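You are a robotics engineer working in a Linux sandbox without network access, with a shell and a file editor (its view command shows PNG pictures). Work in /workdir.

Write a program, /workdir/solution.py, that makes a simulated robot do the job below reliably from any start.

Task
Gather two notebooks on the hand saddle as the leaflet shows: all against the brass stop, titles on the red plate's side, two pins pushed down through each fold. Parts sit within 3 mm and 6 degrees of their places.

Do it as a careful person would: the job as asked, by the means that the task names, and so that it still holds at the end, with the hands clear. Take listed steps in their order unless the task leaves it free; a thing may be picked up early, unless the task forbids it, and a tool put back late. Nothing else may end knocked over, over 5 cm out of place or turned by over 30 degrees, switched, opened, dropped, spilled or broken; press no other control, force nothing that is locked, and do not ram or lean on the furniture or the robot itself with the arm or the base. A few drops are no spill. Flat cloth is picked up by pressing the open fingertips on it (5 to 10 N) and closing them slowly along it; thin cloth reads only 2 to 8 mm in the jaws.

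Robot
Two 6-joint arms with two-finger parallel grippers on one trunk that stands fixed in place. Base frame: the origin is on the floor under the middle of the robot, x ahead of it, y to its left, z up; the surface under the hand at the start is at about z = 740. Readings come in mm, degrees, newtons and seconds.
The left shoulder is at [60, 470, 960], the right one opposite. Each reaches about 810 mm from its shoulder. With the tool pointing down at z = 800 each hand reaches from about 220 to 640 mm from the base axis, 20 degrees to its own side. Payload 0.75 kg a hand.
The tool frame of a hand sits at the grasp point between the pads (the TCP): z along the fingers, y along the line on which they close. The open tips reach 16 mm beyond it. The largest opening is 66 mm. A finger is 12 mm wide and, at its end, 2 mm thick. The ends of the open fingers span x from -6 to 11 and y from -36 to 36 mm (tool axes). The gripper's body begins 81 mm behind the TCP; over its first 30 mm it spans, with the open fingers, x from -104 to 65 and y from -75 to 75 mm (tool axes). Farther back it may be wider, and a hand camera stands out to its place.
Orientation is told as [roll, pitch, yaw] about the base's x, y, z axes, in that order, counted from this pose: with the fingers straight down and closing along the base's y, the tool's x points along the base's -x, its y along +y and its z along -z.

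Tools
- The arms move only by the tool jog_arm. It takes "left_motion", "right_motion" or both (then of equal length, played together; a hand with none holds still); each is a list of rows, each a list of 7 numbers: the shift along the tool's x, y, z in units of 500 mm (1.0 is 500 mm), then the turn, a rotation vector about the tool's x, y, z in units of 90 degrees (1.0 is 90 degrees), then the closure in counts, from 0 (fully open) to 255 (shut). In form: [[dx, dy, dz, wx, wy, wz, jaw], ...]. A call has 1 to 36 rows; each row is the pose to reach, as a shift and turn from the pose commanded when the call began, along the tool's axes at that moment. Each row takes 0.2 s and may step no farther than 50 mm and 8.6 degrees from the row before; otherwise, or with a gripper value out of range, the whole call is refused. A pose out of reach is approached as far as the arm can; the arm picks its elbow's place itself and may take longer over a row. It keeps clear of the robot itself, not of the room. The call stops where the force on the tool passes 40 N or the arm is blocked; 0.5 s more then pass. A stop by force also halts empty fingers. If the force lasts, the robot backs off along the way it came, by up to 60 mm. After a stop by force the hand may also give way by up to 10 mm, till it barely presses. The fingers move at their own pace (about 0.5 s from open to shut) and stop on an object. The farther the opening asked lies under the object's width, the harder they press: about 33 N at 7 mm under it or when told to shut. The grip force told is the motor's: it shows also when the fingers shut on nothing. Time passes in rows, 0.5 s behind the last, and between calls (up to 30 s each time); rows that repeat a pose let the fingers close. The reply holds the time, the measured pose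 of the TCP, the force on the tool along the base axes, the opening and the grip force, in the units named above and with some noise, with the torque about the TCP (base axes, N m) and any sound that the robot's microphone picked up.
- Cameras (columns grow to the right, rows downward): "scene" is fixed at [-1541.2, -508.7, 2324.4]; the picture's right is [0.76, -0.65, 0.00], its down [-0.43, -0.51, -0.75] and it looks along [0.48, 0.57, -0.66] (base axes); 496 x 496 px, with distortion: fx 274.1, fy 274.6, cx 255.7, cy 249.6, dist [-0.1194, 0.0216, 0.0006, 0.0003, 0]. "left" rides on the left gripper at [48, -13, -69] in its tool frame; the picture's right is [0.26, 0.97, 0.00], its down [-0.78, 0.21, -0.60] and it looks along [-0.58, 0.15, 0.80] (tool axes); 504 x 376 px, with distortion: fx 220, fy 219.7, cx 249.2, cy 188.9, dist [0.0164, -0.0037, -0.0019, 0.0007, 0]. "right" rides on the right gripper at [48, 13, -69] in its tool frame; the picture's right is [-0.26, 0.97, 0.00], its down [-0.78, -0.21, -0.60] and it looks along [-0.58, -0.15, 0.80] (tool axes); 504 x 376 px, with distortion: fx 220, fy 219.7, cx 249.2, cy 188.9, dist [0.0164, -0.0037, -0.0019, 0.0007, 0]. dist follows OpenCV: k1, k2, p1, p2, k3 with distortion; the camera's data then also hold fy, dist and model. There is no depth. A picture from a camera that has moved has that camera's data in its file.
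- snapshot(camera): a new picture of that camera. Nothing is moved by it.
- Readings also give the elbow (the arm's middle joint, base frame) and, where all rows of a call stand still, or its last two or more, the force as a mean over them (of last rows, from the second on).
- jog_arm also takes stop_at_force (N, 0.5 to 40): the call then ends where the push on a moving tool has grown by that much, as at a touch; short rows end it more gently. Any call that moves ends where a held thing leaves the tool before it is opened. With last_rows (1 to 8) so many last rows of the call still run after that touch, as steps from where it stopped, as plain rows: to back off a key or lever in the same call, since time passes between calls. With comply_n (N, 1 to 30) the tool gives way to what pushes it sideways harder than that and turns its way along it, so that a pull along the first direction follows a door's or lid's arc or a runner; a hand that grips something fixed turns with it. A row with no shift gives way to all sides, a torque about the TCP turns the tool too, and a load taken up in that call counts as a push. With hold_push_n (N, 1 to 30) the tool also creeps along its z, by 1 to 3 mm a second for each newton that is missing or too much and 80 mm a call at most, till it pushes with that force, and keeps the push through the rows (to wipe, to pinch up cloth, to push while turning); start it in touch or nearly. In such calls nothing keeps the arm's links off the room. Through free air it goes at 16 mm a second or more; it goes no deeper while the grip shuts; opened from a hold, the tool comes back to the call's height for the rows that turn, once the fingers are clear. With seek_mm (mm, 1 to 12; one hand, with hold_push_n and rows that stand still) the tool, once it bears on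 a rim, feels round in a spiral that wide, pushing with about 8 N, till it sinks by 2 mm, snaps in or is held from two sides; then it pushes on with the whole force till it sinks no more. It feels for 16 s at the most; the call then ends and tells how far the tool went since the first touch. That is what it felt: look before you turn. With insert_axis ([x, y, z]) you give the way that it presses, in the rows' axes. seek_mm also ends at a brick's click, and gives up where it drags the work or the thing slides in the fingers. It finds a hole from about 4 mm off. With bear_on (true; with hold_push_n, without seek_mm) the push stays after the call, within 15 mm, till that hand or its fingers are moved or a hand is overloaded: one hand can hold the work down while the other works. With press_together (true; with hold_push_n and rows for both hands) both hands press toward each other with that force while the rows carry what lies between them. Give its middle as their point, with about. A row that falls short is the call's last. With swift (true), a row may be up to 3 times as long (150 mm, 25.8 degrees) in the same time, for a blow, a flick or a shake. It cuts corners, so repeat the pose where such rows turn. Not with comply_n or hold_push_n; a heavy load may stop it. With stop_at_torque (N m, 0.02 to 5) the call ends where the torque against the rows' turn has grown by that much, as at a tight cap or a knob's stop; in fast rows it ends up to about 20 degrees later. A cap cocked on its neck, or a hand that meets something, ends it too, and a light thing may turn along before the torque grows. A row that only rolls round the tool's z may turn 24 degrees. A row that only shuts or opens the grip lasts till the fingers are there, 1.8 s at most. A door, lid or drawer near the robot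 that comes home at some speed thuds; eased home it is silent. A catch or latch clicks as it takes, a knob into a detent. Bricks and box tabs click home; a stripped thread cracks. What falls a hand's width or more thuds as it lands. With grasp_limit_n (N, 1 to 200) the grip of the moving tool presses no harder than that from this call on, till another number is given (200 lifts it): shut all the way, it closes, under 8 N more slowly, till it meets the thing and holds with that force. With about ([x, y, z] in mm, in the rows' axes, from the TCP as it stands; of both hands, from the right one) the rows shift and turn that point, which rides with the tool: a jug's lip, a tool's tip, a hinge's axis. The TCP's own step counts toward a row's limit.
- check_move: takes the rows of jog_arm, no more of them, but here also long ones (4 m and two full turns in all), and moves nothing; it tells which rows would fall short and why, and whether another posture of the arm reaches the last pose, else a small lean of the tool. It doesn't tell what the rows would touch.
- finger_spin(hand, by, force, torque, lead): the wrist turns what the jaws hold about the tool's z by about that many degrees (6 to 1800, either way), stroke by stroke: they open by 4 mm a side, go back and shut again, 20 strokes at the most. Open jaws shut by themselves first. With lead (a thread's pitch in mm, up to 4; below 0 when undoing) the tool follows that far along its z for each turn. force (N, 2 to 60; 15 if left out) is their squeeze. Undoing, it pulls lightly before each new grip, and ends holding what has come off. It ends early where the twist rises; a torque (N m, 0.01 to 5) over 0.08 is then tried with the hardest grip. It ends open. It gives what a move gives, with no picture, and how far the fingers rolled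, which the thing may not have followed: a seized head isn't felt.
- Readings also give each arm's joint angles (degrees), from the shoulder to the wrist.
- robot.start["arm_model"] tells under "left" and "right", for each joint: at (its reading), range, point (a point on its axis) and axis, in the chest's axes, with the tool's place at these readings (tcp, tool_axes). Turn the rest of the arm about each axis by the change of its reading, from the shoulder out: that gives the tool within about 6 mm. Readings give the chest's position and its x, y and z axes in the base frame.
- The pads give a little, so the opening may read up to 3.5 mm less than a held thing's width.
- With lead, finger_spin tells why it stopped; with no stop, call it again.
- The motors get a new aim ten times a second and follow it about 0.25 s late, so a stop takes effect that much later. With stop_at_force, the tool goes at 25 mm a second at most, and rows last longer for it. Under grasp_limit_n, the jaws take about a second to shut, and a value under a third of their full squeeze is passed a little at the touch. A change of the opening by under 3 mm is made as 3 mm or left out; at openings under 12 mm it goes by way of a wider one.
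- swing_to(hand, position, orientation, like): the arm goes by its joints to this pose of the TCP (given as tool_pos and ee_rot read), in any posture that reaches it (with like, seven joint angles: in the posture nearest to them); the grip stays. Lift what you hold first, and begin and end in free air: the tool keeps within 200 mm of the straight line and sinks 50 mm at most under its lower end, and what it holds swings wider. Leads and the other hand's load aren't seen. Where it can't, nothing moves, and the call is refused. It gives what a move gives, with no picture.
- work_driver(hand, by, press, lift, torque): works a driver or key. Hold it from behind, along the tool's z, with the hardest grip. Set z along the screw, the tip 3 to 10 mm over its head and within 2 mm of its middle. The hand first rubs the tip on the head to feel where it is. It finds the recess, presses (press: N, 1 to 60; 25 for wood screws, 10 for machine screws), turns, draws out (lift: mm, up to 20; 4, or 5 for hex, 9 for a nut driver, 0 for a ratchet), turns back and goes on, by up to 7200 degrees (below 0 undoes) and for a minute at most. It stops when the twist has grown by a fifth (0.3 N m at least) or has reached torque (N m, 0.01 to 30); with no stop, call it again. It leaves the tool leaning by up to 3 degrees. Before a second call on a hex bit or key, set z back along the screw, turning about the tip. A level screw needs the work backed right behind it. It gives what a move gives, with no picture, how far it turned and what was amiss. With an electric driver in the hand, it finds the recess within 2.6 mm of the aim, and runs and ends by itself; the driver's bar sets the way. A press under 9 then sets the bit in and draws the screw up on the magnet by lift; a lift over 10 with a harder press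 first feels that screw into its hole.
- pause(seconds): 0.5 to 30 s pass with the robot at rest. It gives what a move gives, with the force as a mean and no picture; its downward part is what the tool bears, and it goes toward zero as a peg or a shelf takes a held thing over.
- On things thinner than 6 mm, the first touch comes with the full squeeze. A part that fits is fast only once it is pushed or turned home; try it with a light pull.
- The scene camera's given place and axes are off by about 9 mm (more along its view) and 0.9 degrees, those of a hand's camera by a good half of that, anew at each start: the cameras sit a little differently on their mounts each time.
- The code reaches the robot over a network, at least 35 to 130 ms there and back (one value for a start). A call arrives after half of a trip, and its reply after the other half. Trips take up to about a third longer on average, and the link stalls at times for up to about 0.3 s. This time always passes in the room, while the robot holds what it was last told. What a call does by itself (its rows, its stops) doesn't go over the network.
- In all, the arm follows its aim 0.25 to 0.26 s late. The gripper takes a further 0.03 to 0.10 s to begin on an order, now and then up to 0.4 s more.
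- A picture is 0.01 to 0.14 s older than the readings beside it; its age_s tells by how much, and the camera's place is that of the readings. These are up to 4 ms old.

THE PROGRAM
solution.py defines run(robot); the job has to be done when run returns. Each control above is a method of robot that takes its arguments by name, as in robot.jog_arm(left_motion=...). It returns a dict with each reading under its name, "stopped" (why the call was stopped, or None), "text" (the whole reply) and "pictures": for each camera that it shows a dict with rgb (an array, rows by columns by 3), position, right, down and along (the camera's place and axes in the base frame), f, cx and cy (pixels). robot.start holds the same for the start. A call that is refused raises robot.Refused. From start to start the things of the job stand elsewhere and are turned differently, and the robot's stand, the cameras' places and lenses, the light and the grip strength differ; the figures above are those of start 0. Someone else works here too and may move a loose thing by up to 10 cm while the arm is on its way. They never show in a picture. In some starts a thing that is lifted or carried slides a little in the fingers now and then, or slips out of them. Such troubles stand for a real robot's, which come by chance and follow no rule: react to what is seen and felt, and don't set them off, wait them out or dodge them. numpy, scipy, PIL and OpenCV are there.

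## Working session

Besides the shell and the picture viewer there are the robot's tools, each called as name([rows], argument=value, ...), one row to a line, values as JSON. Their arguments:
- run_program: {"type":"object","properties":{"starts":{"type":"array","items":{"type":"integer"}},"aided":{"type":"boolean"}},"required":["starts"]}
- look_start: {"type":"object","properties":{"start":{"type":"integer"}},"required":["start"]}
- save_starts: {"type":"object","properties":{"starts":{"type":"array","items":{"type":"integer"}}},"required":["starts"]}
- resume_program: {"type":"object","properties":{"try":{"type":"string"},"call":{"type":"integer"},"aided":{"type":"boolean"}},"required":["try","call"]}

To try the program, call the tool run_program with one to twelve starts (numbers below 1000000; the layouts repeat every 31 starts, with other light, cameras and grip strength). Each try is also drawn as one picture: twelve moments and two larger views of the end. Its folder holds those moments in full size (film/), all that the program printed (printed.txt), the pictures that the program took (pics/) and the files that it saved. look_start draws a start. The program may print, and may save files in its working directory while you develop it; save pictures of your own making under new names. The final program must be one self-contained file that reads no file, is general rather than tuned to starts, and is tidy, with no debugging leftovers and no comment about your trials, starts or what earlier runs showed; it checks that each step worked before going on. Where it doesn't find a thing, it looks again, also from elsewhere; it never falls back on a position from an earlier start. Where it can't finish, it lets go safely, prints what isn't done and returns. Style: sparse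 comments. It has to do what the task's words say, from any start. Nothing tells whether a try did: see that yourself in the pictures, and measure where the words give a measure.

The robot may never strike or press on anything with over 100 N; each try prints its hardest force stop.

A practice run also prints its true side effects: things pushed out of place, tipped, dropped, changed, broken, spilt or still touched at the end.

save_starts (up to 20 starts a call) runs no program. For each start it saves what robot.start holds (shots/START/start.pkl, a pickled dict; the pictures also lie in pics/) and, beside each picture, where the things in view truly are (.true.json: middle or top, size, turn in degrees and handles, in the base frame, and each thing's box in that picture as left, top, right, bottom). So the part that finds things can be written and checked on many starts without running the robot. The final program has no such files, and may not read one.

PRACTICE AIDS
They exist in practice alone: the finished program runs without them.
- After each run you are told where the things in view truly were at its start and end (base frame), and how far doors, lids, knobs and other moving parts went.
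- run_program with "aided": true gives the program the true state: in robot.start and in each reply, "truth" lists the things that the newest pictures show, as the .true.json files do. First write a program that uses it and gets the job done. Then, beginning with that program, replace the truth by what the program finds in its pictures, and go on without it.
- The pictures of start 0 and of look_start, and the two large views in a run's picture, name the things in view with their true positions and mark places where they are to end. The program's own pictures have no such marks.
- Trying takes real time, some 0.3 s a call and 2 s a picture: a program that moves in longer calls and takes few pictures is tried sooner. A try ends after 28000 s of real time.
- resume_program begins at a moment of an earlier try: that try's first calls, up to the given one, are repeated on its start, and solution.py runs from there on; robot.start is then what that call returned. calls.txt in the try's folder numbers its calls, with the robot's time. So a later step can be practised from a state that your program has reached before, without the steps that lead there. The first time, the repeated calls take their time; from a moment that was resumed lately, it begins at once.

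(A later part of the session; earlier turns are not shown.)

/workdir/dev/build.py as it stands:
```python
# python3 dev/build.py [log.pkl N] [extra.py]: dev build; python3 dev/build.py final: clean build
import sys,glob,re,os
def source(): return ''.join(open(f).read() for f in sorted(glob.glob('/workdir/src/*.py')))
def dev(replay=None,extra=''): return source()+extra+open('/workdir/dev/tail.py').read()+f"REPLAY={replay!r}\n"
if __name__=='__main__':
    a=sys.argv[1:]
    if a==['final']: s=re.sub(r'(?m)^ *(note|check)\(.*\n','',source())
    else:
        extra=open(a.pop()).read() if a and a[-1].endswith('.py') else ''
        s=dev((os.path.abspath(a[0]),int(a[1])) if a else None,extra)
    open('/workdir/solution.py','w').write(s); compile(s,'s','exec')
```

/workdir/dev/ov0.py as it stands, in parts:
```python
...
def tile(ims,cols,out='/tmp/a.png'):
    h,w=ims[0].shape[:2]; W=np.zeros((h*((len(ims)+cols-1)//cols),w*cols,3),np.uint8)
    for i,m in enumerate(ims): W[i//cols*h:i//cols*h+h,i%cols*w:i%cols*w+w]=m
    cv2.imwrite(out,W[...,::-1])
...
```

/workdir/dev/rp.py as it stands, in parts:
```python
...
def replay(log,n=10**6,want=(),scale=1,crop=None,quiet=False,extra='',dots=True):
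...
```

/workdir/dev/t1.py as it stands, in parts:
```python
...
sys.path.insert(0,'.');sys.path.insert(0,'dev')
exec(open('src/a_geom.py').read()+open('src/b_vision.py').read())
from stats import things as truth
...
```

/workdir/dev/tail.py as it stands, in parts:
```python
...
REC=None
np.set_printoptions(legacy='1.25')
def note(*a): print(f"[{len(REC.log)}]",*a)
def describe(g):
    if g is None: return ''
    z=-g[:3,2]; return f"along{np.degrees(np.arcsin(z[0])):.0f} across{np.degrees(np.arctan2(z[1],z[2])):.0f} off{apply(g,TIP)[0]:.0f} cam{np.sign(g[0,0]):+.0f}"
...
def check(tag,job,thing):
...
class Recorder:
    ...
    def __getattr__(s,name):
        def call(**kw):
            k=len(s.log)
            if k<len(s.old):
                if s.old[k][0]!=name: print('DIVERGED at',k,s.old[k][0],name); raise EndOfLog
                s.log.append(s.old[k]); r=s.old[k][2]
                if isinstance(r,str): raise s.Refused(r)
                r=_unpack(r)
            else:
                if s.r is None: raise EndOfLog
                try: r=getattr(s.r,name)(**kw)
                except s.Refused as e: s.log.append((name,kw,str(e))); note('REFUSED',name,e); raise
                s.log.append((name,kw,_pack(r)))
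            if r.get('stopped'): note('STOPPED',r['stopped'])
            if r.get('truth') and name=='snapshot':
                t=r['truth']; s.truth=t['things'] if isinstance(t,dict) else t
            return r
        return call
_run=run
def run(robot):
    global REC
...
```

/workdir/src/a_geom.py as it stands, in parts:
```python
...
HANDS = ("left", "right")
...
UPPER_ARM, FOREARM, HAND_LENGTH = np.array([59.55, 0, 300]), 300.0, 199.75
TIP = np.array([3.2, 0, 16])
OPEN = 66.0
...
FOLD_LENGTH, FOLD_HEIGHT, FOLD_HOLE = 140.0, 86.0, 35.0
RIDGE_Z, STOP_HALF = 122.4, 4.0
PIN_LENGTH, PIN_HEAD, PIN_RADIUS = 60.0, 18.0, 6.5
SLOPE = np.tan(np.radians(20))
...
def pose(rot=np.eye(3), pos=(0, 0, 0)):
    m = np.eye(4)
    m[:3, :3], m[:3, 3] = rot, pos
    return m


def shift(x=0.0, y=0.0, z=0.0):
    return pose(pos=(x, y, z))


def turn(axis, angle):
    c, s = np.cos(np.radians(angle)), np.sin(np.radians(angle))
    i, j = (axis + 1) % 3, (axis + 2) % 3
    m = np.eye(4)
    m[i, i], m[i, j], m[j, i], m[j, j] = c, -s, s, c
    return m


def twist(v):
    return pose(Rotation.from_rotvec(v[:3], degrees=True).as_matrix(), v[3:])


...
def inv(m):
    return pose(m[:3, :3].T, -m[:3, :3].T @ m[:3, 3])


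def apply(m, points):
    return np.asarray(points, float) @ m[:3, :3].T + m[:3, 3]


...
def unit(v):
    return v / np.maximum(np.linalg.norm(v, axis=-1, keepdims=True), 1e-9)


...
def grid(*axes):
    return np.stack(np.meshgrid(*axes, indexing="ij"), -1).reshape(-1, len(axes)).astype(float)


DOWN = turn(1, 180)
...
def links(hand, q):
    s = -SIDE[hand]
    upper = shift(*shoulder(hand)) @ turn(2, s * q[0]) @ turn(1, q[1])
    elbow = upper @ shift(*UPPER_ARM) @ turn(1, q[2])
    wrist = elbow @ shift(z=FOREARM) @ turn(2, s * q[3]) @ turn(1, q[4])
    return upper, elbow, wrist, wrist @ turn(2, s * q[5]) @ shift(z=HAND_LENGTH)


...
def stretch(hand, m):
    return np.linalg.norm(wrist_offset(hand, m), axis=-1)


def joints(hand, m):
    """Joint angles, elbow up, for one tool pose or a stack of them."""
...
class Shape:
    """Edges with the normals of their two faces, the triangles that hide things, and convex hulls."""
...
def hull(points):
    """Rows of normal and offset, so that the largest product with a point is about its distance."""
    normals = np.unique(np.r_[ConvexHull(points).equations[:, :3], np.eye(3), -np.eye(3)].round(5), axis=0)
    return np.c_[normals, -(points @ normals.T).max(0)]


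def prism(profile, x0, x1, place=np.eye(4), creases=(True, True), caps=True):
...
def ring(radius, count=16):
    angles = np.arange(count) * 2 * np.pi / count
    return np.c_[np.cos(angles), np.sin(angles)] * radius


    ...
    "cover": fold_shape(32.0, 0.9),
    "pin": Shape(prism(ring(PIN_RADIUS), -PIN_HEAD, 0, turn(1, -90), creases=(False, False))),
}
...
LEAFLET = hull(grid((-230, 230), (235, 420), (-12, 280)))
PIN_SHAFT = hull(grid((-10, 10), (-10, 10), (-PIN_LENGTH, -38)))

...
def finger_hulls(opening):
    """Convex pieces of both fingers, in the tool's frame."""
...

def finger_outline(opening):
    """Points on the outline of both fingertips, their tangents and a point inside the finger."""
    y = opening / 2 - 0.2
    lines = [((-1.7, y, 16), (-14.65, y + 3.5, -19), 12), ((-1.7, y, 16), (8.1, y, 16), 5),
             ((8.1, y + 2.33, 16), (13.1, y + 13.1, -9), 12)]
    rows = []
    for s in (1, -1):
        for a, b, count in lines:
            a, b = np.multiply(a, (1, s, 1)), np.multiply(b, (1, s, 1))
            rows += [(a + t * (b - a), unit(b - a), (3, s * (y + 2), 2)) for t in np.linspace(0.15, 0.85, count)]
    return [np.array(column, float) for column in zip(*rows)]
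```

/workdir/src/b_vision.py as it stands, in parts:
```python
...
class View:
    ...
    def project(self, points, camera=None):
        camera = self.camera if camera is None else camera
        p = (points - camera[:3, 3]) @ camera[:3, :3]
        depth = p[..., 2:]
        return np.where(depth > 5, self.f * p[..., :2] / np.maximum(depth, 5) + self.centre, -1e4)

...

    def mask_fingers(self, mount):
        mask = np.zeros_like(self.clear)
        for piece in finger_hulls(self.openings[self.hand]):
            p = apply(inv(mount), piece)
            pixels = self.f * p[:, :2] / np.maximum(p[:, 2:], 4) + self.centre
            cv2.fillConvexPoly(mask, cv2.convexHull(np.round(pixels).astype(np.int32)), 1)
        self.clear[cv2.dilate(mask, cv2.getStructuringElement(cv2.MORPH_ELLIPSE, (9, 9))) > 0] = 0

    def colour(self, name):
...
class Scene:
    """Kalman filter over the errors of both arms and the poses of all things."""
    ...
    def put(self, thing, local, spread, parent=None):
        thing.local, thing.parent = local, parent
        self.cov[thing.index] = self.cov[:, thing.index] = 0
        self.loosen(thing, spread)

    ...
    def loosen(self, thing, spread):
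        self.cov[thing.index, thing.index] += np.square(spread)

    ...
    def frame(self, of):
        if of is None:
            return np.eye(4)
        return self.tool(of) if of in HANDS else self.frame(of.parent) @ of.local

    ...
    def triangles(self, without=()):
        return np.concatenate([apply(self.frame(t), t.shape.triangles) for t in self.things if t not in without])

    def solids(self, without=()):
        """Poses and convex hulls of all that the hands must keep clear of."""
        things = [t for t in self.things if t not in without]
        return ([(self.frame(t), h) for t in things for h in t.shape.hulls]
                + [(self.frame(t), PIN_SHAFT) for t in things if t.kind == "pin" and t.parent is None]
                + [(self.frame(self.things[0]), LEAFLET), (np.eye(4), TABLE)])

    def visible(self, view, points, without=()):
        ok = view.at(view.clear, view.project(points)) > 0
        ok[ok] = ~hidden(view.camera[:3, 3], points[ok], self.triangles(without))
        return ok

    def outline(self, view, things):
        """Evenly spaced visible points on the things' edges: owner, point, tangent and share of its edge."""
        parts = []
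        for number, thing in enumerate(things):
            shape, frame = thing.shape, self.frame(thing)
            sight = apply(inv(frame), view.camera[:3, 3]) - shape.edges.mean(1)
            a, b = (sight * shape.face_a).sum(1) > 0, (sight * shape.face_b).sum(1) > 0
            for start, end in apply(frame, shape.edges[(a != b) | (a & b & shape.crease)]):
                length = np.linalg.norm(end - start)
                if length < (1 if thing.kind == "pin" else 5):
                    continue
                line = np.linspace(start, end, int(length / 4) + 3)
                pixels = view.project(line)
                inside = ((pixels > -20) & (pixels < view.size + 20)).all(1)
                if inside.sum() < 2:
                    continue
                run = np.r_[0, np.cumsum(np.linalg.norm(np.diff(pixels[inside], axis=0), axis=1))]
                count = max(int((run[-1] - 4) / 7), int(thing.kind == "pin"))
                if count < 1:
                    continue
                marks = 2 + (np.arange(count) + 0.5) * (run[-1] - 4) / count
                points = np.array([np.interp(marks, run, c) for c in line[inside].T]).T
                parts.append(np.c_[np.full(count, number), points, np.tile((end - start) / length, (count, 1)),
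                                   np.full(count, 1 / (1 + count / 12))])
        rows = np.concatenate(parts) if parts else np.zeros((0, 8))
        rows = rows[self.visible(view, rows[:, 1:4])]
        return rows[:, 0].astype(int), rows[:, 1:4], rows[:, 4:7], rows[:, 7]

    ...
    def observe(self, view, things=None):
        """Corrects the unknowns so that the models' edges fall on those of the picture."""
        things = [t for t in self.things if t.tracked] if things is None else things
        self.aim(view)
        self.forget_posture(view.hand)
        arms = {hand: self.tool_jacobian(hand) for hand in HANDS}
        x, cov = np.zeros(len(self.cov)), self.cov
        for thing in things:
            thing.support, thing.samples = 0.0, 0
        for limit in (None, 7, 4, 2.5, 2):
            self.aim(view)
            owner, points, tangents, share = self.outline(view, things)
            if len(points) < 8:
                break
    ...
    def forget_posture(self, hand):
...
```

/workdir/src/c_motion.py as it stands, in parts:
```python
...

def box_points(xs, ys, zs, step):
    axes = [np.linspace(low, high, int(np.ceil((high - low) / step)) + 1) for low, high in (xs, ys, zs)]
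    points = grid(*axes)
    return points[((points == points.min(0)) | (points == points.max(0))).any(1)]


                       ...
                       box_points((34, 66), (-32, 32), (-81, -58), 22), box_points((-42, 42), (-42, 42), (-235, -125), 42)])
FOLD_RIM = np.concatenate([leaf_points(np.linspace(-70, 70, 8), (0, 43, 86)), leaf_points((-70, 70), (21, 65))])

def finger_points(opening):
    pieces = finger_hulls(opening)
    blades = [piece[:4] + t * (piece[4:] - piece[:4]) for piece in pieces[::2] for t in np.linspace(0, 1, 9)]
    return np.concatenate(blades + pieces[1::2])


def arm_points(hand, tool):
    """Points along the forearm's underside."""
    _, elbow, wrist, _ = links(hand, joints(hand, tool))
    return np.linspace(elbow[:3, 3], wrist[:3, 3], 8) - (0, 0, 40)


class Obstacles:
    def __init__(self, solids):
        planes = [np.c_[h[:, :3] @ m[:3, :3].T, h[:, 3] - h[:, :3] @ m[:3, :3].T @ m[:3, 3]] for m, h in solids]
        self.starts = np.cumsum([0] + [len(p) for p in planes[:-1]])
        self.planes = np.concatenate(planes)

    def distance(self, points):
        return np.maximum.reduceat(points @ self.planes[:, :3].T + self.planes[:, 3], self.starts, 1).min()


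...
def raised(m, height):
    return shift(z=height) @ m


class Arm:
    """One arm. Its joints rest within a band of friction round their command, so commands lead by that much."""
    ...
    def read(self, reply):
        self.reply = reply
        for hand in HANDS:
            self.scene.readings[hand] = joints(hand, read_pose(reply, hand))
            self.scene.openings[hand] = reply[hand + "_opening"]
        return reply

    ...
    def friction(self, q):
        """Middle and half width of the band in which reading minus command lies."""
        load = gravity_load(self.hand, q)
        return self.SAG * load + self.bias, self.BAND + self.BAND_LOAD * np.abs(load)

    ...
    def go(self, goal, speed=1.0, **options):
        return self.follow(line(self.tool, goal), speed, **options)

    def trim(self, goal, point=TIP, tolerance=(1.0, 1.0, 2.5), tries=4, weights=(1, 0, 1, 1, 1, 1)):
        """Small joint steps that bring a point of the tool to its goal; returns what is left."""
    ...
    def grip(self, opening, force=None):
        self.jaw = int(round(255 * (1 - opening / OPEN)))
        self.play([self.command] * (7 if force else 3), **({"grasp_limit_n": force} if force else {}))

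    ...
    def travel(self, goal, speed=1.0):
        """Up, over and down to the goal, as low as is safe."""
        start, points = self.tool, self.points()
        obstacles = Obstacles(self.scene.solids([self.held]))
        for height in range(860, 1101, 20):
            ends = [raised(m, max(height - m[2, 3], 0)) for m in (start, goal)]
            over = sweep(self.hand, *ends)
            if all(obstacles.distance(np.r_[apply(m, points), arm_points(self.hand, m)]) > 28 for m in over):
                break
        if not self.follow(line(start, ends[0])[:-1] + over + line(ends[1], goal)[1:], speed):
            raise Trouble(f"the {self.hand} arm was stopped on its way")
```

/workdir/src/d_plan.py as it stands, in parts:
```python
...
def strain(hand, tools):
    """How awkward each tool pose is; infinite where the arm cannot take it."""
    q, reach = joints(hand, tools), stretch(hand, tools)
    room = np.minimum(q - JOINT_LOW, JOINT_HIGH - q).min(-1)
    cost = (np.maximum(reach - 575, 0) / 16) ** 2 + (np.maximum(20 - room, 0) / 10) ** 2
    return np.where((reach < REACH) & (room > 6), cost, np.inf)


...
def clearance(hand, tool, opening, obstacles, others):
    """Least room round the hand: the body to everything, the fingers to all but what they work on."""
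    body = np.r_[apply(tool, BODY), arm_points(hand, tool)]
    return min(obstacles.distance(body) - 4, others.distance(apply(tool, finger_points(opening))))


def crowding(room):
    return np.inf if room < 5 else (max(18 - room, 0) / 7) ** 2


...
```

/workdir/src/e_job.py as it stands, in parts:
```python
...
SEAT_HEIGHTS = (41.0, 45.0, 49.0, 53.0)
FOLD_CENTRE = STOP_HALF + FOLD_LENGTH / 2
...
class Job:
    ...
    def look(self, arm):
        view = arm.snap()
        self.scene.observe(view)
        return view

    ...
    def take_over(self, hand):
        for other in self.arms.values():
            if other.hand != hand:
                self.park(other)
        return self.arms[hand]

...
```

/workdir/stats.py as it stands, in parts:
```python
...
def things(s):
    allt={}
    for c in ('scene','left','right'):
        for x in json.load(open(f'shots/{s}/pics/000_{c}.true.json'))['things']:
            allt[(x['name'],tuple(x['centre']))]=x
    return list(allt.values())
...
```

```bash
cd /workdir && python3 - <<'E'
s=open('src/a_geom.py').read()
s=s.replace('''    "pin": Shape(prism(ring(PIN_RADIUS), -PIN_HEAD, 0, turn(1, -90), creases=(False, False))),''','''    "pin": Shape(prism(ring(PIN_RADIUS), -PIN_HEAD, 0, turn(1, -90), creases=(False, False)),
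                 prism(ring(1.15, 12), -PIN_LENGTH, -PIN_HEAD, turn(1, -90), creases=(False, False), caps=False)),''')
s=s.replace("PIN_SHAFT = hull(grid((-10, 10), (-10, 10), (-PIN_LENGTH, -38)))","PIN_BLOCK = hull(grid((-12, 12), (-12, 12), (-PIN_LENGTH, -38)))")
s=s.replace("PIN_LENGTH, PIN_HEAD, PIN_RADIUS = 60.0, 18.0, 6.5","PIN_LENGTH, PIN_HEAD, PIN_RADIUS, BLOCK_Z = 60.0, 18.0, 6.5, 774.0")
open('src/a_geom.py','w').write(s)
s=open('src/b_vision.py').read()
s=s.replace("PIN_SHAFT","PIN_BLOCK")
s=s.replace('''        rows = rows[self.visible(view, rows[:, 1:4])]
''','''        in_block = np.array([t.kind == "pin" and t.parent is None and t.local[2, 2] > 0.9 for t in things])
        rows = rows[~(in_block[rows[:, 0].astype(int)] & (rows[:, 3] < BLOCK_Z + 6))]
        rows = rows[self.visible(view, rows[:, 1:4])]
''')
s=s.replace('''        return np.concatenate([apply(self.frame(t), t.shape.triangles) for t in self.things if t not in without])
''','''        return np.concatenate([apply(self.frame(t), t.shape.triangles) for t in self.things if t not in without])

    def mask_hand(self, view, hand):
        """Blanks what the other hand covers in a view."""
        self.aim(view)
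        tool = self.tool(hand)
        view.blank([apply(inv(view.camera) @ tool, piece) for piece in finger_hulls(self.openings[hand]) + BODY_BOXES], 5)
''')
s=s.replace('''    def mask_fingers(self, mount):
        mask = np.zeros_like(self.clear)
        for piece in finger_hulls(self.openings[self.hand]):
            p = apply(inv(mount), piece)
            pixels = self.f * p[:, :2] / np.maximum(p[:, 2:], 4) + self.centre
            cv2.fillConvexPoly(mask, cv2.convexHull(np.round(pixels).astype(np.int32)), 1)
        self.clear[cv2.dilate(mask, cv2.getStructuringElement(cv2.MORPH_ELLIPSE, (9, 9))) > 0] = 0
''','''    def blank(self, pieces, margin):
        """Marks as hidden what convex pieces, given in the camera's frame, cover."""
        mask = np.zeros_like(self.clear)
        for p in (piece for piece in pieces if piece[:, 2].max() > 20):
            pixels = self.f * p[:, :2] / np.maximum(p[:, 2:], 4) + self.centre
            cv2.fillConvexPoly(mask, cv2.convexHull(np.round(pixels).astype(np.int32)), 1)
        self.clear[cv2.dilate(mask, cv2.getStructuringElement(cv2.MORPH_ELLIPSE, (margin, margin))) > 0] = 0

    def mask_fingers(self, mount):
        self.blank([apply(inv(mount), piece) for piece in finger_hulls(self.openings[self.hand])], 9)
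''')
s=s.replace('''        self.aim(view)
        self.forget_posture(view.hand)
''','''        self.mask_hand(view, HANDS[view.hand == "left"])
        for hand in HANDS:
            self.forget_posture(hand)
''')
open('src/b_vision.py','w').write(s)
s=open('src/a_geom.py').read()
s=s.replace('''def finger_outline(''','''BODY_BOXES = [grid(*spans) for spans in (((-32, 32), (-75, 75), (-111, -72)), ((-104, 65), (-32, 32), (-125, -81)),
                                         ((34, 66), (-32, 32), (-81, -58)), ((-42, 42), (-42, 42), (-235, -125)))]


def finger_outline(''')
open('src/a_geom.py','w').write(s)
s=open('src/c_motion.py').read()
i=s.index('def box_points');j=s.index('FOLD_RIM')
s=s[:i]+'''def box_points(corners):
    low, high = corners.min(0), corners.max(0)
    points = grid(*[np.linspace(a, b, int(np.ceil((b - a) / 24)) + 1) for a, b in zip(low, high)])
    return points[((points == low) | (points == high)).any(1)]


BODY = np.concatenate([box_points(box) for box in BODY_BOXES])
HAND_HULLS = [hull(box) for box in BODY_BOXES] + [hull(np.concatenate(finger_hulls(36)))]
FOREARM_HULL = hull(grid((-45, 45), (-45, 45), (-40, FOREARM)))
'''+s[j:]
s=s.replace('''class Obstacles:''','''def arm_solids(hand, tool):
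    return [(tool, h) for h in HAND_HULLS] + [(links(hand, joints(hand, tool))[1], FOREARM_HULL)]


class Obstacles:''')
s=s.replace('''        obstacles = Obstacles(self.scene.solids([self.held]))
''','''        other = HANDS[self.hand == "left"]
        obstacles = Obstacles(self.scene.solids([self.held]) + arm_solids(other, self.scene.tool(other)))
''')
open('src/c_motion.py','w').write(s)
E
cat >> src/d_plan.py <<'E'


PIN_OPENING = 34.0
PIN_GRIP_DEPTH = 12.0


def pin_grasp(azimuth, lean):
    """Tool pose in a pin's frame; the wrist leans toward the azimuth, the camera below it."""
    return shift(z=-PIN_GRIP_DEPTH) @ turn(2, azimuth + 180) @ DOWN @ turn(1, -lean) @ shift(*-TIP)


PIN_LEANS, AZIMUTHS = np.arange(10, 66, 5), np.arange(0, 360, 10)
PIN_GRASPS = np.array([[pin_grasp(azimuth, lean) for azimuth in AZIMUTHS] for lean in PIN_LEANS])


def best_pin_grasp(scene, hand, pin, place, row):
    """Cost and tool pose for holding a pin at this place with one of the leans."""
    tools, rest = place @ PIN_GRASPS[row], Obstacles(scene.solids([pin]))
    beside = Obstacles(scene.solids([pin] + [t for t in scene.things if t.kind in ("section", "cover") and t.parent]))
    costs = np.maximum(strain(hand, tools), strain(hand, raised(tools, 25)) - 1)
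    costs = costs + stretch(hand, tools) / 60 - min(stretch(hand, tools)) / 60
    best = (np.inf, None)
    for k in np.argsort(costs):
        if costs[k] >= best[0]:
            break
        best = min(best, (costs[k] + crowding(clearance(hand, tools[k], PIN_OPENING, rest, beside) + 3), tools[k]),
                   key=lambda option: option[0])
    return best


def plan_pin(scene, pins, seat, hands=HANDS):
    """The cheapest cost, hand, pin and tool poses for taking it and for pushing it into the seat."""
    best = (np.inf, None, None, None, None)
    for hand in hands:
        for row, lean in enumerate(PIN_LEANS):
            cost, push = best_pin_grasp(scene, hand, None, raised(seat, 10), row)
            cost += ((lean - 20) / 20) ** 2
            for pin in pins if cost < best[0] else ():
                more, take = best_pin_grasp(scene, hand, pin, shift(*scene.frame(pin)[:3, 3]), row)
                if cost + more < best[0]:
                    best = (cost + more, hand, pin, take, raised(push, -10))
    return best


def viewpoint(scene, hand, target, wish, distance, solids=()):
    """A free tool pose whose camera sees the target, from about the direction that wish rates lowest."""
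    rows = grid(np.arange(0, 360, 15), (12, 24, 38, 52, 66, 80, 89), (0.85, 1, 1.25, 1.6, 2), np.arange(0, 360, 30))
    rots = Rotation.from_euler("ZYZX", np.zeros((1, 4))) if False else None
    aim = Rotation.from_euler("ZYZ", np.c_[rows[:, 0], 270 - rows[:, 1], rows[:, 3]], degrees=True).as_matrix()
    toward = -aim[:, :, 2]
    cameras = np.tile(np.eye(4), (len(rows), 1, 1))
    cameras[:, :3, :3], cameras[:, :3, 3] = aim @ turn(0, -10)[:3, :3], target + toward * rows[:, 2:3] * distance
    tools = cameras @ inv(scene.mounts[hand])
    costs = wish(toward) + strain(hand, tools) + (np.log(rows[:, 2]) / 0.3) ** 2
    costs += np.linalg.norm(joints(hand, tools) - scene.readings[hand], axis=1) / 120 + 1.5 * (tools[:, 2, 2] > -0.35)
    obstacles = Obstacles(scene.solids() + list(solids))
    screens, points = Obstacles(list(solids)) if solids else None, np.r_[BODY, finger_points(OPEN)]
    for k in np.argsort(costs)[:min(np.isfinite(costs).sum(), 1500)]:
        if obstacles.distance(np.r_[apply(tools[k], points), arm_points(hand, tools[k])]) < 32:
            continue
        if screens and screens.distance(np.linspace(cameras[k, :3, 3], target, 15)[:-2]) < 6:
            continue
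        return tools[k]
    return None
E
sed -i '/if False else None/d' src/d_plan.py
cat > dev/p1.py <<'E'

def pin_test(self,half,k,offset=(0,0),hands=HANDS):
    scene=self.scene; cover=self.stacks[half][-1]
    def seat(): return scene.frame(self.saddle)@shift(half*FOLD_CENTRE+half*k*FOLD_HOLE+offset[0],offset[1],SEAT_HEIGHTS[3]+FOLD_HEIGHT+PIN_HEAD)
    pins=[t for t in scene.things if t.kind=='pin' and t.parent is None]
    cost,hand,pin,take,push=plan_pin(scene,pins,seat(),hands)
    note('pin plan',hand,round(cost,1),pin.local[:3,3],describe(take),describe(inv(seat())@push))
    arm=self.take_over(hand); other=self.arms[HANDS[hand=='left']]
    rel=inv(shift(*pin.local[:3,3]))@take
    def at(h): return raised(shift(*scene.frame(pin)[:3,3])@rel,h)
    arm.jaw=int(255*(1-PIN_OPENING/OPEN)); arm.travel(at(60))
    for h in (28,0):
        scene.loosen(pin,(2,2,0,2,2,.3)); self.look(arm); check('pick',self,pin); arm.go(at(h),.4)
    self.look(arm); check('pick',self,pin)
    miss=arm.trim(at(0),tolerance=(.7,.7,2))
    arm.grip(0,200); note('grip',arm.opening,miss,arm.reply[hand+'_finger_force'])
    local=inv(arm.tool)@scene.frame(pin); local[1,3]-=apply(local,(0,0,-PIN_GRIP_DEPTH))[1]
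    scene.put(pin,local,(3,3,0,1,1,1),hand); arm.held=pin
    arm.go(raised(arm.tool,40),.2)
    self.look(arm); check('held',self,pin)
    def tool(h):
        m=push@pin.local; z=m[:3,2]; ax=np.cross(z,(0,0,1)); R=Rotation.from_rotvec(ax).as_matrix()@m[:3,:3]
        return pose(R,seat()[:3,3]+(0,0,42+h))@inv(pin.local)
    tip=lambda: apply(pin.local,(0,0,-60))
    def rep(tag):
        check(tag,self,pin); note('   tip',apply(inv(seat())@scene.frame(pin),(0,0,-60))+(0,0,18),'inhand',tip(),pin.local[:3,2]*57)
    arm.travel(tool(30)); self.look(arm); rep('over')
    hole=seat()[:3,3]-(0,0,10); own=unit(((push@scene.mounts[hand])[:3,3]-hole)*(1,1,0))
    m=viewpoint(scene,other.hand,hole+(0,0,8),lambda d:(d@own/.35)**2+((d[:,2]-.35)/.25)**2,170,arm_solids(hand,tool(0))+arm_solids(hand,tool(-42)))
    other.jaw=0; other.travel(m); self.look(other); rep('spect')
    arm.go(tool(6),.2)
    for _ in range(4):
        self.look(arm); self.look(other); rep('near')
        miss=apply(tool(3),tip())-apply(arm.tool,tip())
        if np.linalg.norm(miss/(.4,.4,4))<1: break
        note('trim',arm.trim(tool(3),tip(),(.3,.3,3)))
    for h in (-6,-14,-24,-34,-42,-52):
        arm.go(tool(h),.1,free=False); self.look(other); rep(f'in{h}')
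    arm.grip(PIN_OPENING); arm.held=None; scene.put(pin,inv(scene.frame(self.saddle))@scene.frame(pin),(2,2,0,1,1,3),self.saddle)
    arm.go(raised(arm.tool,50),.4); self.look(other); check('done',self,pin)
_work=Job.work
def work(self):
    _work(self); self.look(self.arms['left'])
    pin_test(self,-1,-1)
Job.work=work
E
OMP_NUM_THREADS=1 python3 dev/rp.py runs/011_start0/log.pkl | tail -3 | cut -c1-150; python3 dev/build.py runs/011_start0/log.pkl 202 dev/p1.py
```

```text
[116] pick blue sup1.00/68 S0.00/0 est[ 320.3 -165.7   42.9] rpy[0.1 0.1 0.0] true[ 319.1 -166.6   43.0] y0 t0
DIVERGED at 117 snapshot jog_arm
[117] cpu 12
```

```bash
cd /workdir && python3 - <<'E'
s=open('dev/tail.py').read()
s=s.replace('''            k=len(s.log)
            if k<len(s.old):
''','''            def is_trim(n,kw):
                r=kw.get('left_motion') or kw.get('right_motion'); return n=='jog_arm' and len(r)==2 and r[0]==r[1]
            if not is_trim(name,kw):
                while len(s.log)<len(s.old) and is_trim(*s.old[len(s.log)][:2]): s.log.append(s.old[len(s.log)])
            k=len(s.log)
            if k<len(s.old) and is_trim(name,kw) and not is_trim(*s.old[k][:2]):
                return [e[2] for e in s.log if e[0]!='snapshot' and not isinstance(e[2],str)][-1]
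            if k<len(s.old):
''')
open('dev/tail.py','w').write(s)
E
OMP_NUM_THREADS=1 python3 dev/rp.py runs/011_start0/log.pkl | tail -3 | cut -c1-150; python3 dev/build.py runs/011_start0/log.pkl 202 dev/p1.py
```

```text
[116] pick blue sup1.00/68 S0.00/0 est[ 320.3 -165.7   42.9] rpy[0.1 0.1 0.0] true[ 319.1 -166.6   43.0] y0 t0
DIVERGED at 117 snapshot jog_arm
[117] cpu 12
```

resume_program(try="011_start0", call=202, aided=true)

```text
start 0: the program ran to its end; ended at 336 s after 0 calls; force stops 0; side effects: none; picture: runs/012_start0/film.png
truly, at the start (base frame, mm): gathering saddle middle [511.0, 14.0, 824.0], turned -89.0 degrees; white folded section middle [342.0, 332.0, 795.0], turned -89.0 degrees; white folded section middle [601.0, -355.0, 795.0], turned -39.0 degrees; yellow folded section middle [341.0, -108.0, 795.0], turned 42.0 degrees; yellow folded section middle [594.0, 333.0, 795.0], turned 75.0 degrees; blue folded section middle [447.0, 303.0, 795.0], turned -89.0 degrees; blue folded section middle [350.0, -308.0, 795.0], turned -89.0 degrees; teal folded cover middle [344.0, 162.0, 795.0], turned -89.0 degrees; purple folded cover middle [455.0, -277.0, 795.0], turned -89.0 degrees; red register pin middle [324.0, 35.0, 782.0], turned -89.0 degrees; red register pin middle [325.0, -15.0, 782.0], turned -89.0 degrees; red register pin middle [379.0, 36.0, 782.0], turned -89.0 degrees; red register pin middle [380.0, -14.0, 782.0], turned -89.0 degrees; gathering board middle [451.0, 13.0, 757.0], turned -89.0 degrees
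truly, at the end (base frame, mm): gathering saddle middle [511.0, 14.0, 824.0], turned -89.0 degrees; white folded section middle [510.0, 88.0, 836.0], turned 91.0 degrees; white folded section middle [512.0, -60.0, 836.0], turned 91.0 degrees; yellow folded section middle [512.0, -60.0, 840.0], turned -89.0 degrees; yellow folded section middle [510.0, 88.0, 840.0], turned -89.0 degrees; blue folded section middle [510.0, 88.0, 844.0], turned 91.0 degrees; blue folded section middle [512.0, -60.0, 844.0], turned -89.0 degrees; teal folded cover middle [510.0, 88.0, 848.0], turned -89.0 degrees; purple folded cover middle [512.0, -61.0, 848.0], turned -89.0 degrees; red register pin middle [324.0, 35.0, 782.0], turned -89.0 degrees; red register pin middle [325.0, -15.0, 782.0], turned -89.0 degrees; red register pin middle [379.0, 36.0, 782.0], turned -89.0 degrees; red register pin middle [380.0, -14.0, 782.0], turned -89.0 degrees; address label middle [519.0, 705.0, 816.0], turned -90.0 degrees
truly, parts that move: brown mailer right inner wall turns from 90 (shut) to 0 (open) degrees: -0 at the start, -0 to -0 on the way, -0 at the end
 86.4   43.7] rpy[ -0.1  -0.6 -15.6] true[-317.5   88.6   43.0] y-16 t0
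[74] grip 15.6 [0.4 0.4 2.4]
[76] held yellow sup1.00/62 S0.50/36 est[-315.9   84.9   88.8] rpy[  0.0  -0.2 -16.0] true[-315.5   87.5   88.0] y-16 t1 F[ 1.5 -0.5 -4.2] o15.6
[79] over yellow sup1.00/62 S1.00/20 est[-94.9  -1.6 196.5] rpy[ 0.6  0.3 -0.1] true[-94.0  -0.4 196.0] y0 t1 F[ 7.9 -5.9  0.7] o15.6
[81] near yellow sup1.00/62 S0.86/72 est[-84.6  -2.3 116.7] rpy[-0.3  0.0  0.0] true[-84.1  -2.5 116.0] y0 t1 F[1.9 0.0 2.1] o15.6
[83] low yellow sup0.82/62 S0.87/78 est[-81.7  -2.0  93.5] rpy[ 0.2  0.3 -0.1] true[-81.0  -1.6  93.0] y0 t0 F[ 2.2 -2.3  2.1] o15.6
[85] slid yellow sup0.87/62 S0.86/84 est[-74.8  -1.4  91.5] rpy[-0.1  0.1  0.4] true[-74.0  -1.7  91.0] y0 t0 F[-9.7  8.9 -0.6] o15.4
[87] pushed yellow sup0.95/61 S0.92/88 est[-74.4   0.6  89.5] rpy[ 0.1 -0.3  0.4] true[-74.0   0.3  89.0] y0 t0 F[-4.2  4.2  3.1] o15.3
[90] left yellow sup0.98/64 S0.75/151 est[-74.4   0.1  88.5] rpy[-0.2  0.3 -0.1] true[-74.0   0.3  88.0] y0 t0
[90] plan yellow section 1 right 0.3 0.3 along15 across-0 off0 cam-1
[93] pick yellow sup1.00/67 S0.63/120 est[ 119.8 -171.4   43.6] rpy[  0.2  -0.1 -48.7] true[ 119.0 -172.1   43.0] y-49 t0
[95] pick yellow sup1.00/78 S0.67/116 est[ 119.8 -171.2   43.9] rpy[  0.3   0.2 -48.7] true[ 119.0 -172.1   43.0] y-49 t0
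[99] grip 17.8 [0.8 1.2 2.7]
[101] held yellow sup1.00/69 S0.61/18 est[ 120.9 -172.3   88.1] rpy[  0.1  -0.0 -48.7] true[ 120.0 -173.1   87.0] y-49 t0 F[ 2.4  0.6 -5.7] o17.8
[103] over yellow sup1.00/69 S0.69/13 est[100.3   2.9 195.1] rpy[ 0.6 -0.2 -0.6] true[100.1   2.3 194.0] y-1 t1 F[14.3  9.4  3.3] o17.7
[105] near yellow sup1.00/69 S0.64/72 est[ 85.4  -0.7 117.0] rpy[-0.3  0.3  0.3] true[ 85.0  -1.5 117.0] y0 t0 F[1.4 1.3 1.3] o17.7
[107] low yellow sup1.00/69 S0.88/81 est[81.7 -0.1 94.1] rpy[ 0.1 -0.2 -0.2] true[82.0 -0.4 94.0] y0 t0 F[1.3 1.2 2.1] o17.7
[109] slid yellow sup0.97/69 S0.88/82 est[74.4 -0.2 91.7] rpy[ 0.0 -0.6 -0.2] true[74.0 -1.3 91.0] y0 t0 F[-10.7  -8.7   0.1] o17.6
[111] pushed yellow sup1.00/68 S0.83/84 est[74.2  0.2 87.6] rpy[-0.1 -0.3 -0.2] true[74.0 -0.3 87.0] y0 t0 F[-3.2 -4.1  5.5] o17.4
[114] left yellow sup0.97/69 S0.86/174 est[73.8 -0.1 88.3] rpy[-0.0  0.3 -0.1] true[74.0 -0.3 88.0] y0 t0
[114] plan blue section 1 right 0.4 0.4 along15 across-0 off0 cam-1
[116] pick blue sup1.00/68 S0.00/0 est[ 320.3 -165.7   42.9] rpy[0.1 0.1 0.0] true[ 319.1 -166.6   43.0] y0 t0
DIVERGED at 117 snapshot jog_arm
[117] cpu 12
```

```bash
cd /workdir && python3 - <<'E'
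s=open('dev/tail.py').read()
s=s.replace('''            if not is_trim(name,kw):
                while len(s.log)<len(s.old) and is_trim(*s.old[len(s.log)][:2]): s.log.append(s.old[len(s.log)])
            k=len(s.log)
            if k<len(s.old) and is_trim(name,kw) and not is_trim(*s.old[k][:2]):
''','''            def key(n,kw):
                r=kw.get('left_motion') or kw.get('right_motion')
                return (n,kw.get('camera')) if not r else ('left_motion' in kw,is_trim(n,kw),r[0][6],'grasp_limit_n' in kw)
            k=len(s.log); j=k
            while j<len(s.old) and key(*s.old[j][:2])!=key(name,kw) and s.old[j][0]!='snapshot' and not(is_trim(name,kw)): j+=1
            if j<len(s.old) and key(*s.old[j][:2])==key(name,kw) or j==len(s.old): s.log+=s.old[k:j]; k=j
            if k<len(s.old) and name=='jog_arm' and key(*s.old[k][:2])!=key(name,kw):
''')
s=s.replace('''def note(*a): print(f"[{len(REC.log)}]",*a)''','''def note(*a):
    if REC.r is None or len(REC.log)>=len(REC.old): print(f"[{len(REC.log)}]",*a)''')
s=s.replace('''_run=run
''','''_follow=Arm.follow
def _fo(self,*a,**k):
    if REC.old and len(REC.log)>=len(REC.old) and not getattr(self,'live',0):
        self.live=1; self.bias=np.zeros(6); self.command=self.q-self.friction(self.q)[0]
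    return _follow(self,*a,**k)
Arm.follow=_fo
_run=run
''')
open('dev/tail.py','w').write(s)
E
OMP_NUM_THREADS=1 python3 dev/rp.py runs/011_start0/log.pkl | tail -3 | cut -c1-150; python3 dev/build.py runs/011_start0/log.pkl 202 dev/p1.py
```

```text
[198] pushed purple sup0.75/67 S0.86/80 est[75.0  0.1 95.2] rpy[-0.3 -0.3 -0.1] true[75.0 -0.3 95.0] y0 t0 F[-8.6 -7.2  4.2] o16.5
[201] left purple sup0.93/68 S0.96/134 est[74.2  0.2 95.8] rpy[-0.1  0.0 -0.0] true[75.0 -0.3 96.0] y0 t0
[202] cpu 18
```

resume_program(try="011_start0", call=202, aided=true)

```text
start 0: the program ran to its end; ended at 425 s after 57 calls; force stops 0; side effects: none; picture: runs/013_start0/film.png
truly, at the start (base frame, mm): gathering saddle middle [511.0, 14.0, 824.0], turned -89.0 degrees; white folded section middle [342.0, 332.0, 795.0], turned -89.0 degrees; white folded section middle [601.0, -355.0, 795.0], turned -39.0 degrees; yellow folded section middle [341.0, -108.0, 795.0], turned 42.0 degrees; yellow folded section middle [594.0, 333.0, 795.0], turned 75.0 degrees; blue folded section middle [447.0, 303.0, 795.0], turned -89.0 degrees; blue folded section middle [350.0, -308.0, 795.0], turned -89.0 degrees; teal folded cover middle [344.0, 162.0, 795.0], turned -89.0 degrees; purple folded cover middle [455.0, -277.0, 795.0], turned -89.0 degrees; red register pin middle [324.0, 35.0, 782.0], turned -89.0 degrees; red register pin middle [325.0, -15.0, 782.0], turned -89.0 degrees; red register pin middle [379.0, 36.0, 782.0], turned -89.0 degrees; red register pin middle [380.0, -14.0, 782.0], turned -89.0 degrees; gathering board middle [451.0, 13.0, 757.0], turned -89.0 degrees
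truly, at the end (base frame, mm): gathering saddle middle [511.0, 14.0, 824.0], turned -89.0 degrees; white folded section middle [510.0, 88.0, 836.0], turned 91.0 degrees; white folded section middle [512.0, -60.0, 836.0], turned 91.0 degrees; yellow folded section middle [512.0, -60.0, 840.0], turned -89.0 degrees; yellow folded section middle [510.0, 88.0, 840.0], turned -89.0 degrees; blue folded section middle [510.0, 88.0, 844.0], turned 91.0 degrees; blue folded section middle [512.0, -60.0, 844.0], turned -89.0 degrees; teal folded cover middle [510.0, 88.0, 848.0], turned -89.0 degrees; purple folded cover middle [512.0, -61.0, 848.0], turned -89.0 degrees; red register pin middle [325.0, 35.0, 782.0], turned -89.0 degrees; red register pin middle [502.0, 46.0, 879.0], turned -69.0 degrees; red register pin middle [379.0, 36.0, 782.0], turned -89.0 degrees; red register pin middle [380.0, -14.0, 782.0], turned -89.0 degrees; gathering board middle [451.0, 13.0, 757.0], turned -89.0 degrees; gathering leaflet middle [819.0, -4.0, 873.0], turned -98.0 degrees
68.9] true[-40.0   1.7 198.0] y21 t5 F[0.1 0.4 2.8] o11.5
[219]    tip [ 5.4 11.1 29.6] inhand [ 6.5  2.5 64.9] [ -6.3  -2.4 -56.6]
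[222] near red sup0.37/19 S0.74/121 est[-36.8   1.5 170.0] rpy[ -5.4  -2.8 -70.3] true[-40.1  -4.3 170.0] y20 t9 F[-9.2  8.9 -2.7] o11.5
[222]    tip [4.4 3.9 1.2] inhand [ 6.9  2.4 64.9] [ -6.7  -2.3 -56.6]
[226] trim [0.1 0.2 1.1]
[228] near red sup0.44/18 S0.75/122 est[-40.0  -1.7 171.5] rpy[ -4.8  -2.3 -69.6] true[-43.1  -7.2 171.0] y20 t10 F[-7.1  6.0 -2.9] o11.5
[228]    tip [0.9 0.3 2.6] inhand [ 6.6  2.5 64.9] [ -6.3  -2.3 -56.6]
[232] trim [-0.6 -1.5  2.6]
[234] near red sup0.58/19 S0.76/122 est[-41.4  -1.0 169.8] rpy[ -4.5  -2.4 -69.7] true[-45.1  -7.2 168.0] y20 t10 F[ 2.8 -3.6  1.2] o11.5
[234]    tip [-0.6  1.0  1.0] inhand [ 6.6  2.5 64.9] [ -6.3  -2.2 -56.6]
[238] trim [ -5.2   4.6 -11.7]
[240] near red sup0.21/19 S0.74/122 est[-36.1   2.5 183.6] rpy[ -6.3  -3.7 -70.1] true[-39.1  -3.3 183.0] y20 t8 F[ 0.4 -0.7 -2.3] o11.5
[240]    tip [ 5.3  5.4 14.8] inhand [ 6.6  2.5 64.9] [ -6.4  -2.2 -56.6]
[244] trim [-0.4  0.2  1.6]
[246] in-6 red sup0.32/19 S0.76/121 est[-35.1   2.7 161.7] rpy[ -5.5  -2.9 -69.9] true[-37.0  -2.4 162.0] y20 t9 F[-9.8  7.3 -1.9] o11.5
[246]    tip [ 6.0  5.1 -7.1] inhand [ 6.6  2.5 64.9] [ -6.4  -2.3 -56.6]
[248] in-14 red sup0.33/18 S0.75/121 est[-35.0   3.1 154.3] rpy[ -5.2  -2.8 -69.9] true[-37.0  -2.4 154.0] y20 t9 F[ 3.1 -2.8  2.5] o11.5
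[248]    tip [  6.0   5.4 -14.6] inhand [ 6.6  2.5 64.9] [ -6.4  -2.2 -56.6]
[250] in-24 red sup0.75/12 S0.78/121 est[-37.0  -1.3 140.4] rpy[ -3.8  -2.0 -70.1] true[-39.1  -6.3 139.0] y20 t11 F[ 5.7 -4.8  2.3] o11.5
[250]    tip [  3.5   0.3 -28.5] inhand [ 6.5  2.5 64.7] [ -6.1  -2.2 -56.6]
[252] in-34 red sup0.50/12 S0.77/121 est[-32.8   0.1 138.7] rpy[ -4.1  -2.1 -70.5] true[-35.1  -6.4 137.0] y20 t14 F[-5.6  4.0  2.5] o11.5
[252]    tip [  7.9   1.8 -30.2] inhand [ 6.5  2.5 64.7] [ -6.1  -2.2 -56.6]
[254] in-42 red sup0.64/11 S0.77/121 est[-33.0  -3.2 127.5] rpy[ -3.4  -1.5 -70.6] true[-35.2  -9.4 126.0] y20 t15 F[-7.4  5.7  0.4] o11.5
[254]    tip [  7.4  -1.9 -41.4] inhand [ 6.5  2.5 64.6] [ -6.0  -2.2 -56.6]
[256] in-52 red sup0.67/9 S0.78/121 est[-31.2  -1.8 127.6] rpy[ -3.6  -1.8 -70.7] true[-34.2  -8.4 127.0] y20 t17 F[ 0.5 -3.4 12.7] o11.5
[256]    tip [  9.3  -0.3 -41.3] inhand [ 6.5  2.5 64.6] [ -6.0  -2.2 -56.6]
[259] done red sup0.31/13 S0.74/121 est[-37.3   4.4 115.5] rpy[ -2.7  -1.7 -70.2] true[-32.2  -8.4 127.0] y20 t15
[259] cpu 22
```

```bash
cd /workdir && head -12 runs/013_start0/printed.txt | cut -c1-170; cat > /tmp/t.py <<'E'
import sys; sys.path[:0]=['dev']
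from rp import *
G,ims=replay('runs/013_start0/log.pkl',260,[206,208,210,214,217,219],1,quiet=True,extra=open('dev/p1.py').read())
tile(ims,3); print(len(ims),[i+1 for i,e in enumerate(G['REC'].log) if e[0]=='snapshot' and i>200])
E
OMP_NUM_THREADS=1 python3 /tmp/t.py
```

```text
[203] pin plan left 0.0 [321.3 -18.5 814.7] along-10 across17 off321 cam-1 along-13 across-16 off0 cam-1
[205] pick red sup0.89/18 S0.74/131 est[  28.7 -185.9   32.2] rpy[-5.1 -4.5 89.7] true[  25.7 -186.5   30.0] y0 t4
[207] pick red sup1.00/20 S0.70/115 est[  29.9 -184.2   32.3] rpy[ -8.1  -8.9 -89.8] true[  25.7 -186.5   30.0] y0 t4
[209] pick red sup0.62/24 S0.81/84 est[  30.1 -184.1   32.3] rpy[ -8.4  -9.1 -89.7] true[  25.7 -186.5   30.0] y0 t4
[213] grip 11.5 [ 0.1 -0.0  0.0] 33.1
[215] held red sup0.75/16 S0.63/128 est[  29.4 -183.4   72.9] rpy[-9.0 -8.0 89.7] true[  24.7 -186.5   70.0] y0 t2 F[ 1.1 -1.6 -4.7] o11.5
[217] over red sup0.75/16 S0.88/99 est[-36.8   6.6 201.0] rpy[ -8.1  -4.7 -68.9] true[-40.0   1.7 199.0] y21 t5 F[0.1 0.4 2.8] o11.5
[217]    tip [ 5.3 10.4 32.4] inhand [ 7.6  2.2 64.2] [ -7.2  -2.1 -56.5]
[219] spect red sup0.40/20 S0.74/121 est[-36.9   7.0 198.1] rpy[ -8.7  -5.2 -68.9] true[-40.0   1.7 198.0] y21 t5 F[0.1 0.4 2.8] o11.5
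[219]    tip [ 5.4 11.1 29.6] inhand [ 6.5  2.5 64.9] [ -6.3  -2.4 -56.6]
[222] near red sup0.37/19 S0.74/121 est[-36.8   1.5 170.0] rpy[ -5.4  -2.8 -70.3] true[-40.1  -4.3 170.0] y20 t9 F[-9.2  8.9 -2.7] o11.5
[222]    tip [4.4 3.9 1.2] inhand [ 6.9  2.4 64.9] [ -6.7  -2.3 -56.6]
2 [203, 205, 207, 209, 215, 217, 219, 221, 222, 227, 228, 233, 234, 239, 240, 246, 248, 250, 252, 254, 256, 259]
```

```bash
cd /workdir && sed -i 's/\[206,208,210,214,217,219\]/[205,207,209,215,217,219]/' /tmp/t.py && OMP_NUM_THREADS=1 python3 /tmp/t.py >/dev/null
```

```text
(no output)
```

View /tmp/a.png

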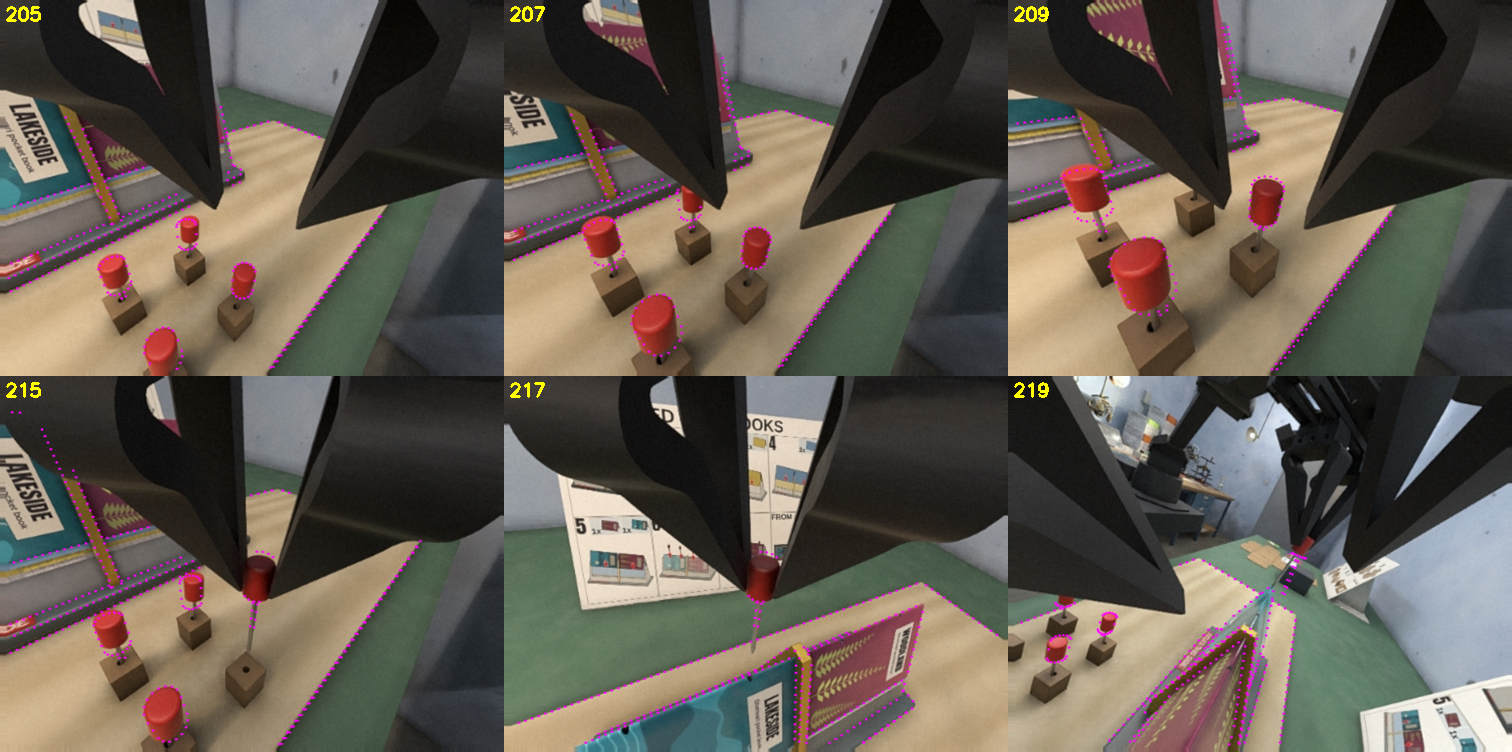

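```bash
cd /workdir && cat > /tmp/t.py <<'E'
import sys; sys.path[:0]=['dev']
from rp import *
import numpy as np, cv2
from scipy.optimize import least_squares
ex=open('dev/p1.py').read()+'''
VIEWS={}
_ob=Scene.observe
def _o(sc,v,things=None):
    _ob(sc,v,[t for t in sc.things if t.tracked and t.kind!='pin']); VIEWS[len(REC.log)]=v
Scene.observe=_o
'''
G,_=replay('runs/013_start0/log.pkl',218,quiet=True,extra=ex); V=G['VIEWS']; sc=G['SC']; globals().update({k:G[k] for k in('apply','unit','inv','ring','twist','shift')})
b=sc.things[0].local; pins=[np.array(p)+(*(b[:2,3]-(451,13)),0) for p in [(324,35,812),(325,-15,812),(379,36,812),(380,-14,812)]]
data=[]
for c in (83,85,93,95,107,172,194,205,207,209):
    v=V[c]; red=v.image[...,0]-v.image[...,1:].max(2); big=cv2.resize(red/(v.image[...,0]+20),None,fx=4,fy=4,interpolation=cv2.INTER_CUBIC); R=cv2.resize(red,None,fx=4,fy=4,interpolation=cv2.INTER_CUBIC)
    for k,p in enumerate(pins):
        px=v.project(p-(0,0,8)); 
        if not v.at(v.clear,px): continue
        n,lab=cv2.connectedComponents((big>.38).astype(np.uint8)); l=lab[int(px[1]*4),int(px[0]*4)]
        if l==0: continue
        ct=max(cv2.findContours((lab==l).astype(np.uint8),cv2.RETR_EXTERNAL,cv2.CHAIN_APPROX_NONE)[0],key=len)[:,0]; ct=(ct+.5)/4-.5
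        if v.at(v.clear,ct).min()==0 or len(ct)>900: continue
        data.append((c,k,v,ct))
ang=np.arange(0,360,10)*np.pi/180; D=np.c_[np.cos(ang),np.sin(ang)]
def res(x):
    o=[]
    for i,(c,k,v,ct) in enumerate(data):
        r,L,bev=x[:3]; m=shift(*pins[k])@twist(np.r_[x[3+5*k:5+5*k],0,x[5+5*k:8+5*k]])
        P=np.concatenate([np.c_[ring(rr,36),np.full(36,z)] for rr,z in((r-bev,0),(r,-bev),(r,-L+bev),(r-bev,-L))])
        o.append(((v.project(apply(m,P))+x[23+2*i:25+2*i])@D.T).max(0)-(ct@D.T).max(0))
    return np.r_[np.concatenate(o),x[23:]*.5]
f=least_squares(res,np.r_[6.5,16,.8,np.zeros(20+2*len(data))]); print(len(data),f.x[:3].round(2),'rms',f.fun.std().round(2)); print(f.x[3:23].reshape(4,5)); print([(d[0],d[1]) for d in data]); print(f.x[23:].reshape(-1,2).T)
ims=[]
for c,x,y in((209,258,210),(215,255,235),(217,255,235)):
    im=V[c].image[::-1,::-1].astype(np.uint8); ims.append(cv2.resize(im[y-60:y+60,x-45:x+45],None,fx=5,fy=5,interpolation=cv2.INTER_CUBIC))
tile(ims,3)
E
OMP_NUM_THREADS=1 python3 /tmp/t.py
```

```text
15 [ 6.3 16.0  0.2] rms 0.37
[[ 2.2 -3.4 -1.0 -0.4  1.2]
 [ 4.7 -1.0  0.3 -2.2 -1.5]
 [ 2.5 -5.6 -1.1 -1.0  0.7]
 [ 4.6 -3.0 -0.8 -1.4 -0.4]]
[(83, 2), (85, 2), (93, 3), (107, 3), (172, 2), (194, 3), (205, 1), (205, 2), (205, 3), (207, 0), (207, 1), (207, 2), (209, 0), (209, 1), (209, 2)]
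[[-0.3 -0.1  0.4 -1.5 -0.1 -1.4  0.1  0.0 -0.1  0.0 -0.2  0.1  0.3 -0.2 -0.4]
 [-0.5 -0.6  0.4 -0.5 -0.3  0.1 -0.9 -0.0  0.6  0.3  0.2  0.5 -0.5  1.0 -0.3]]
```

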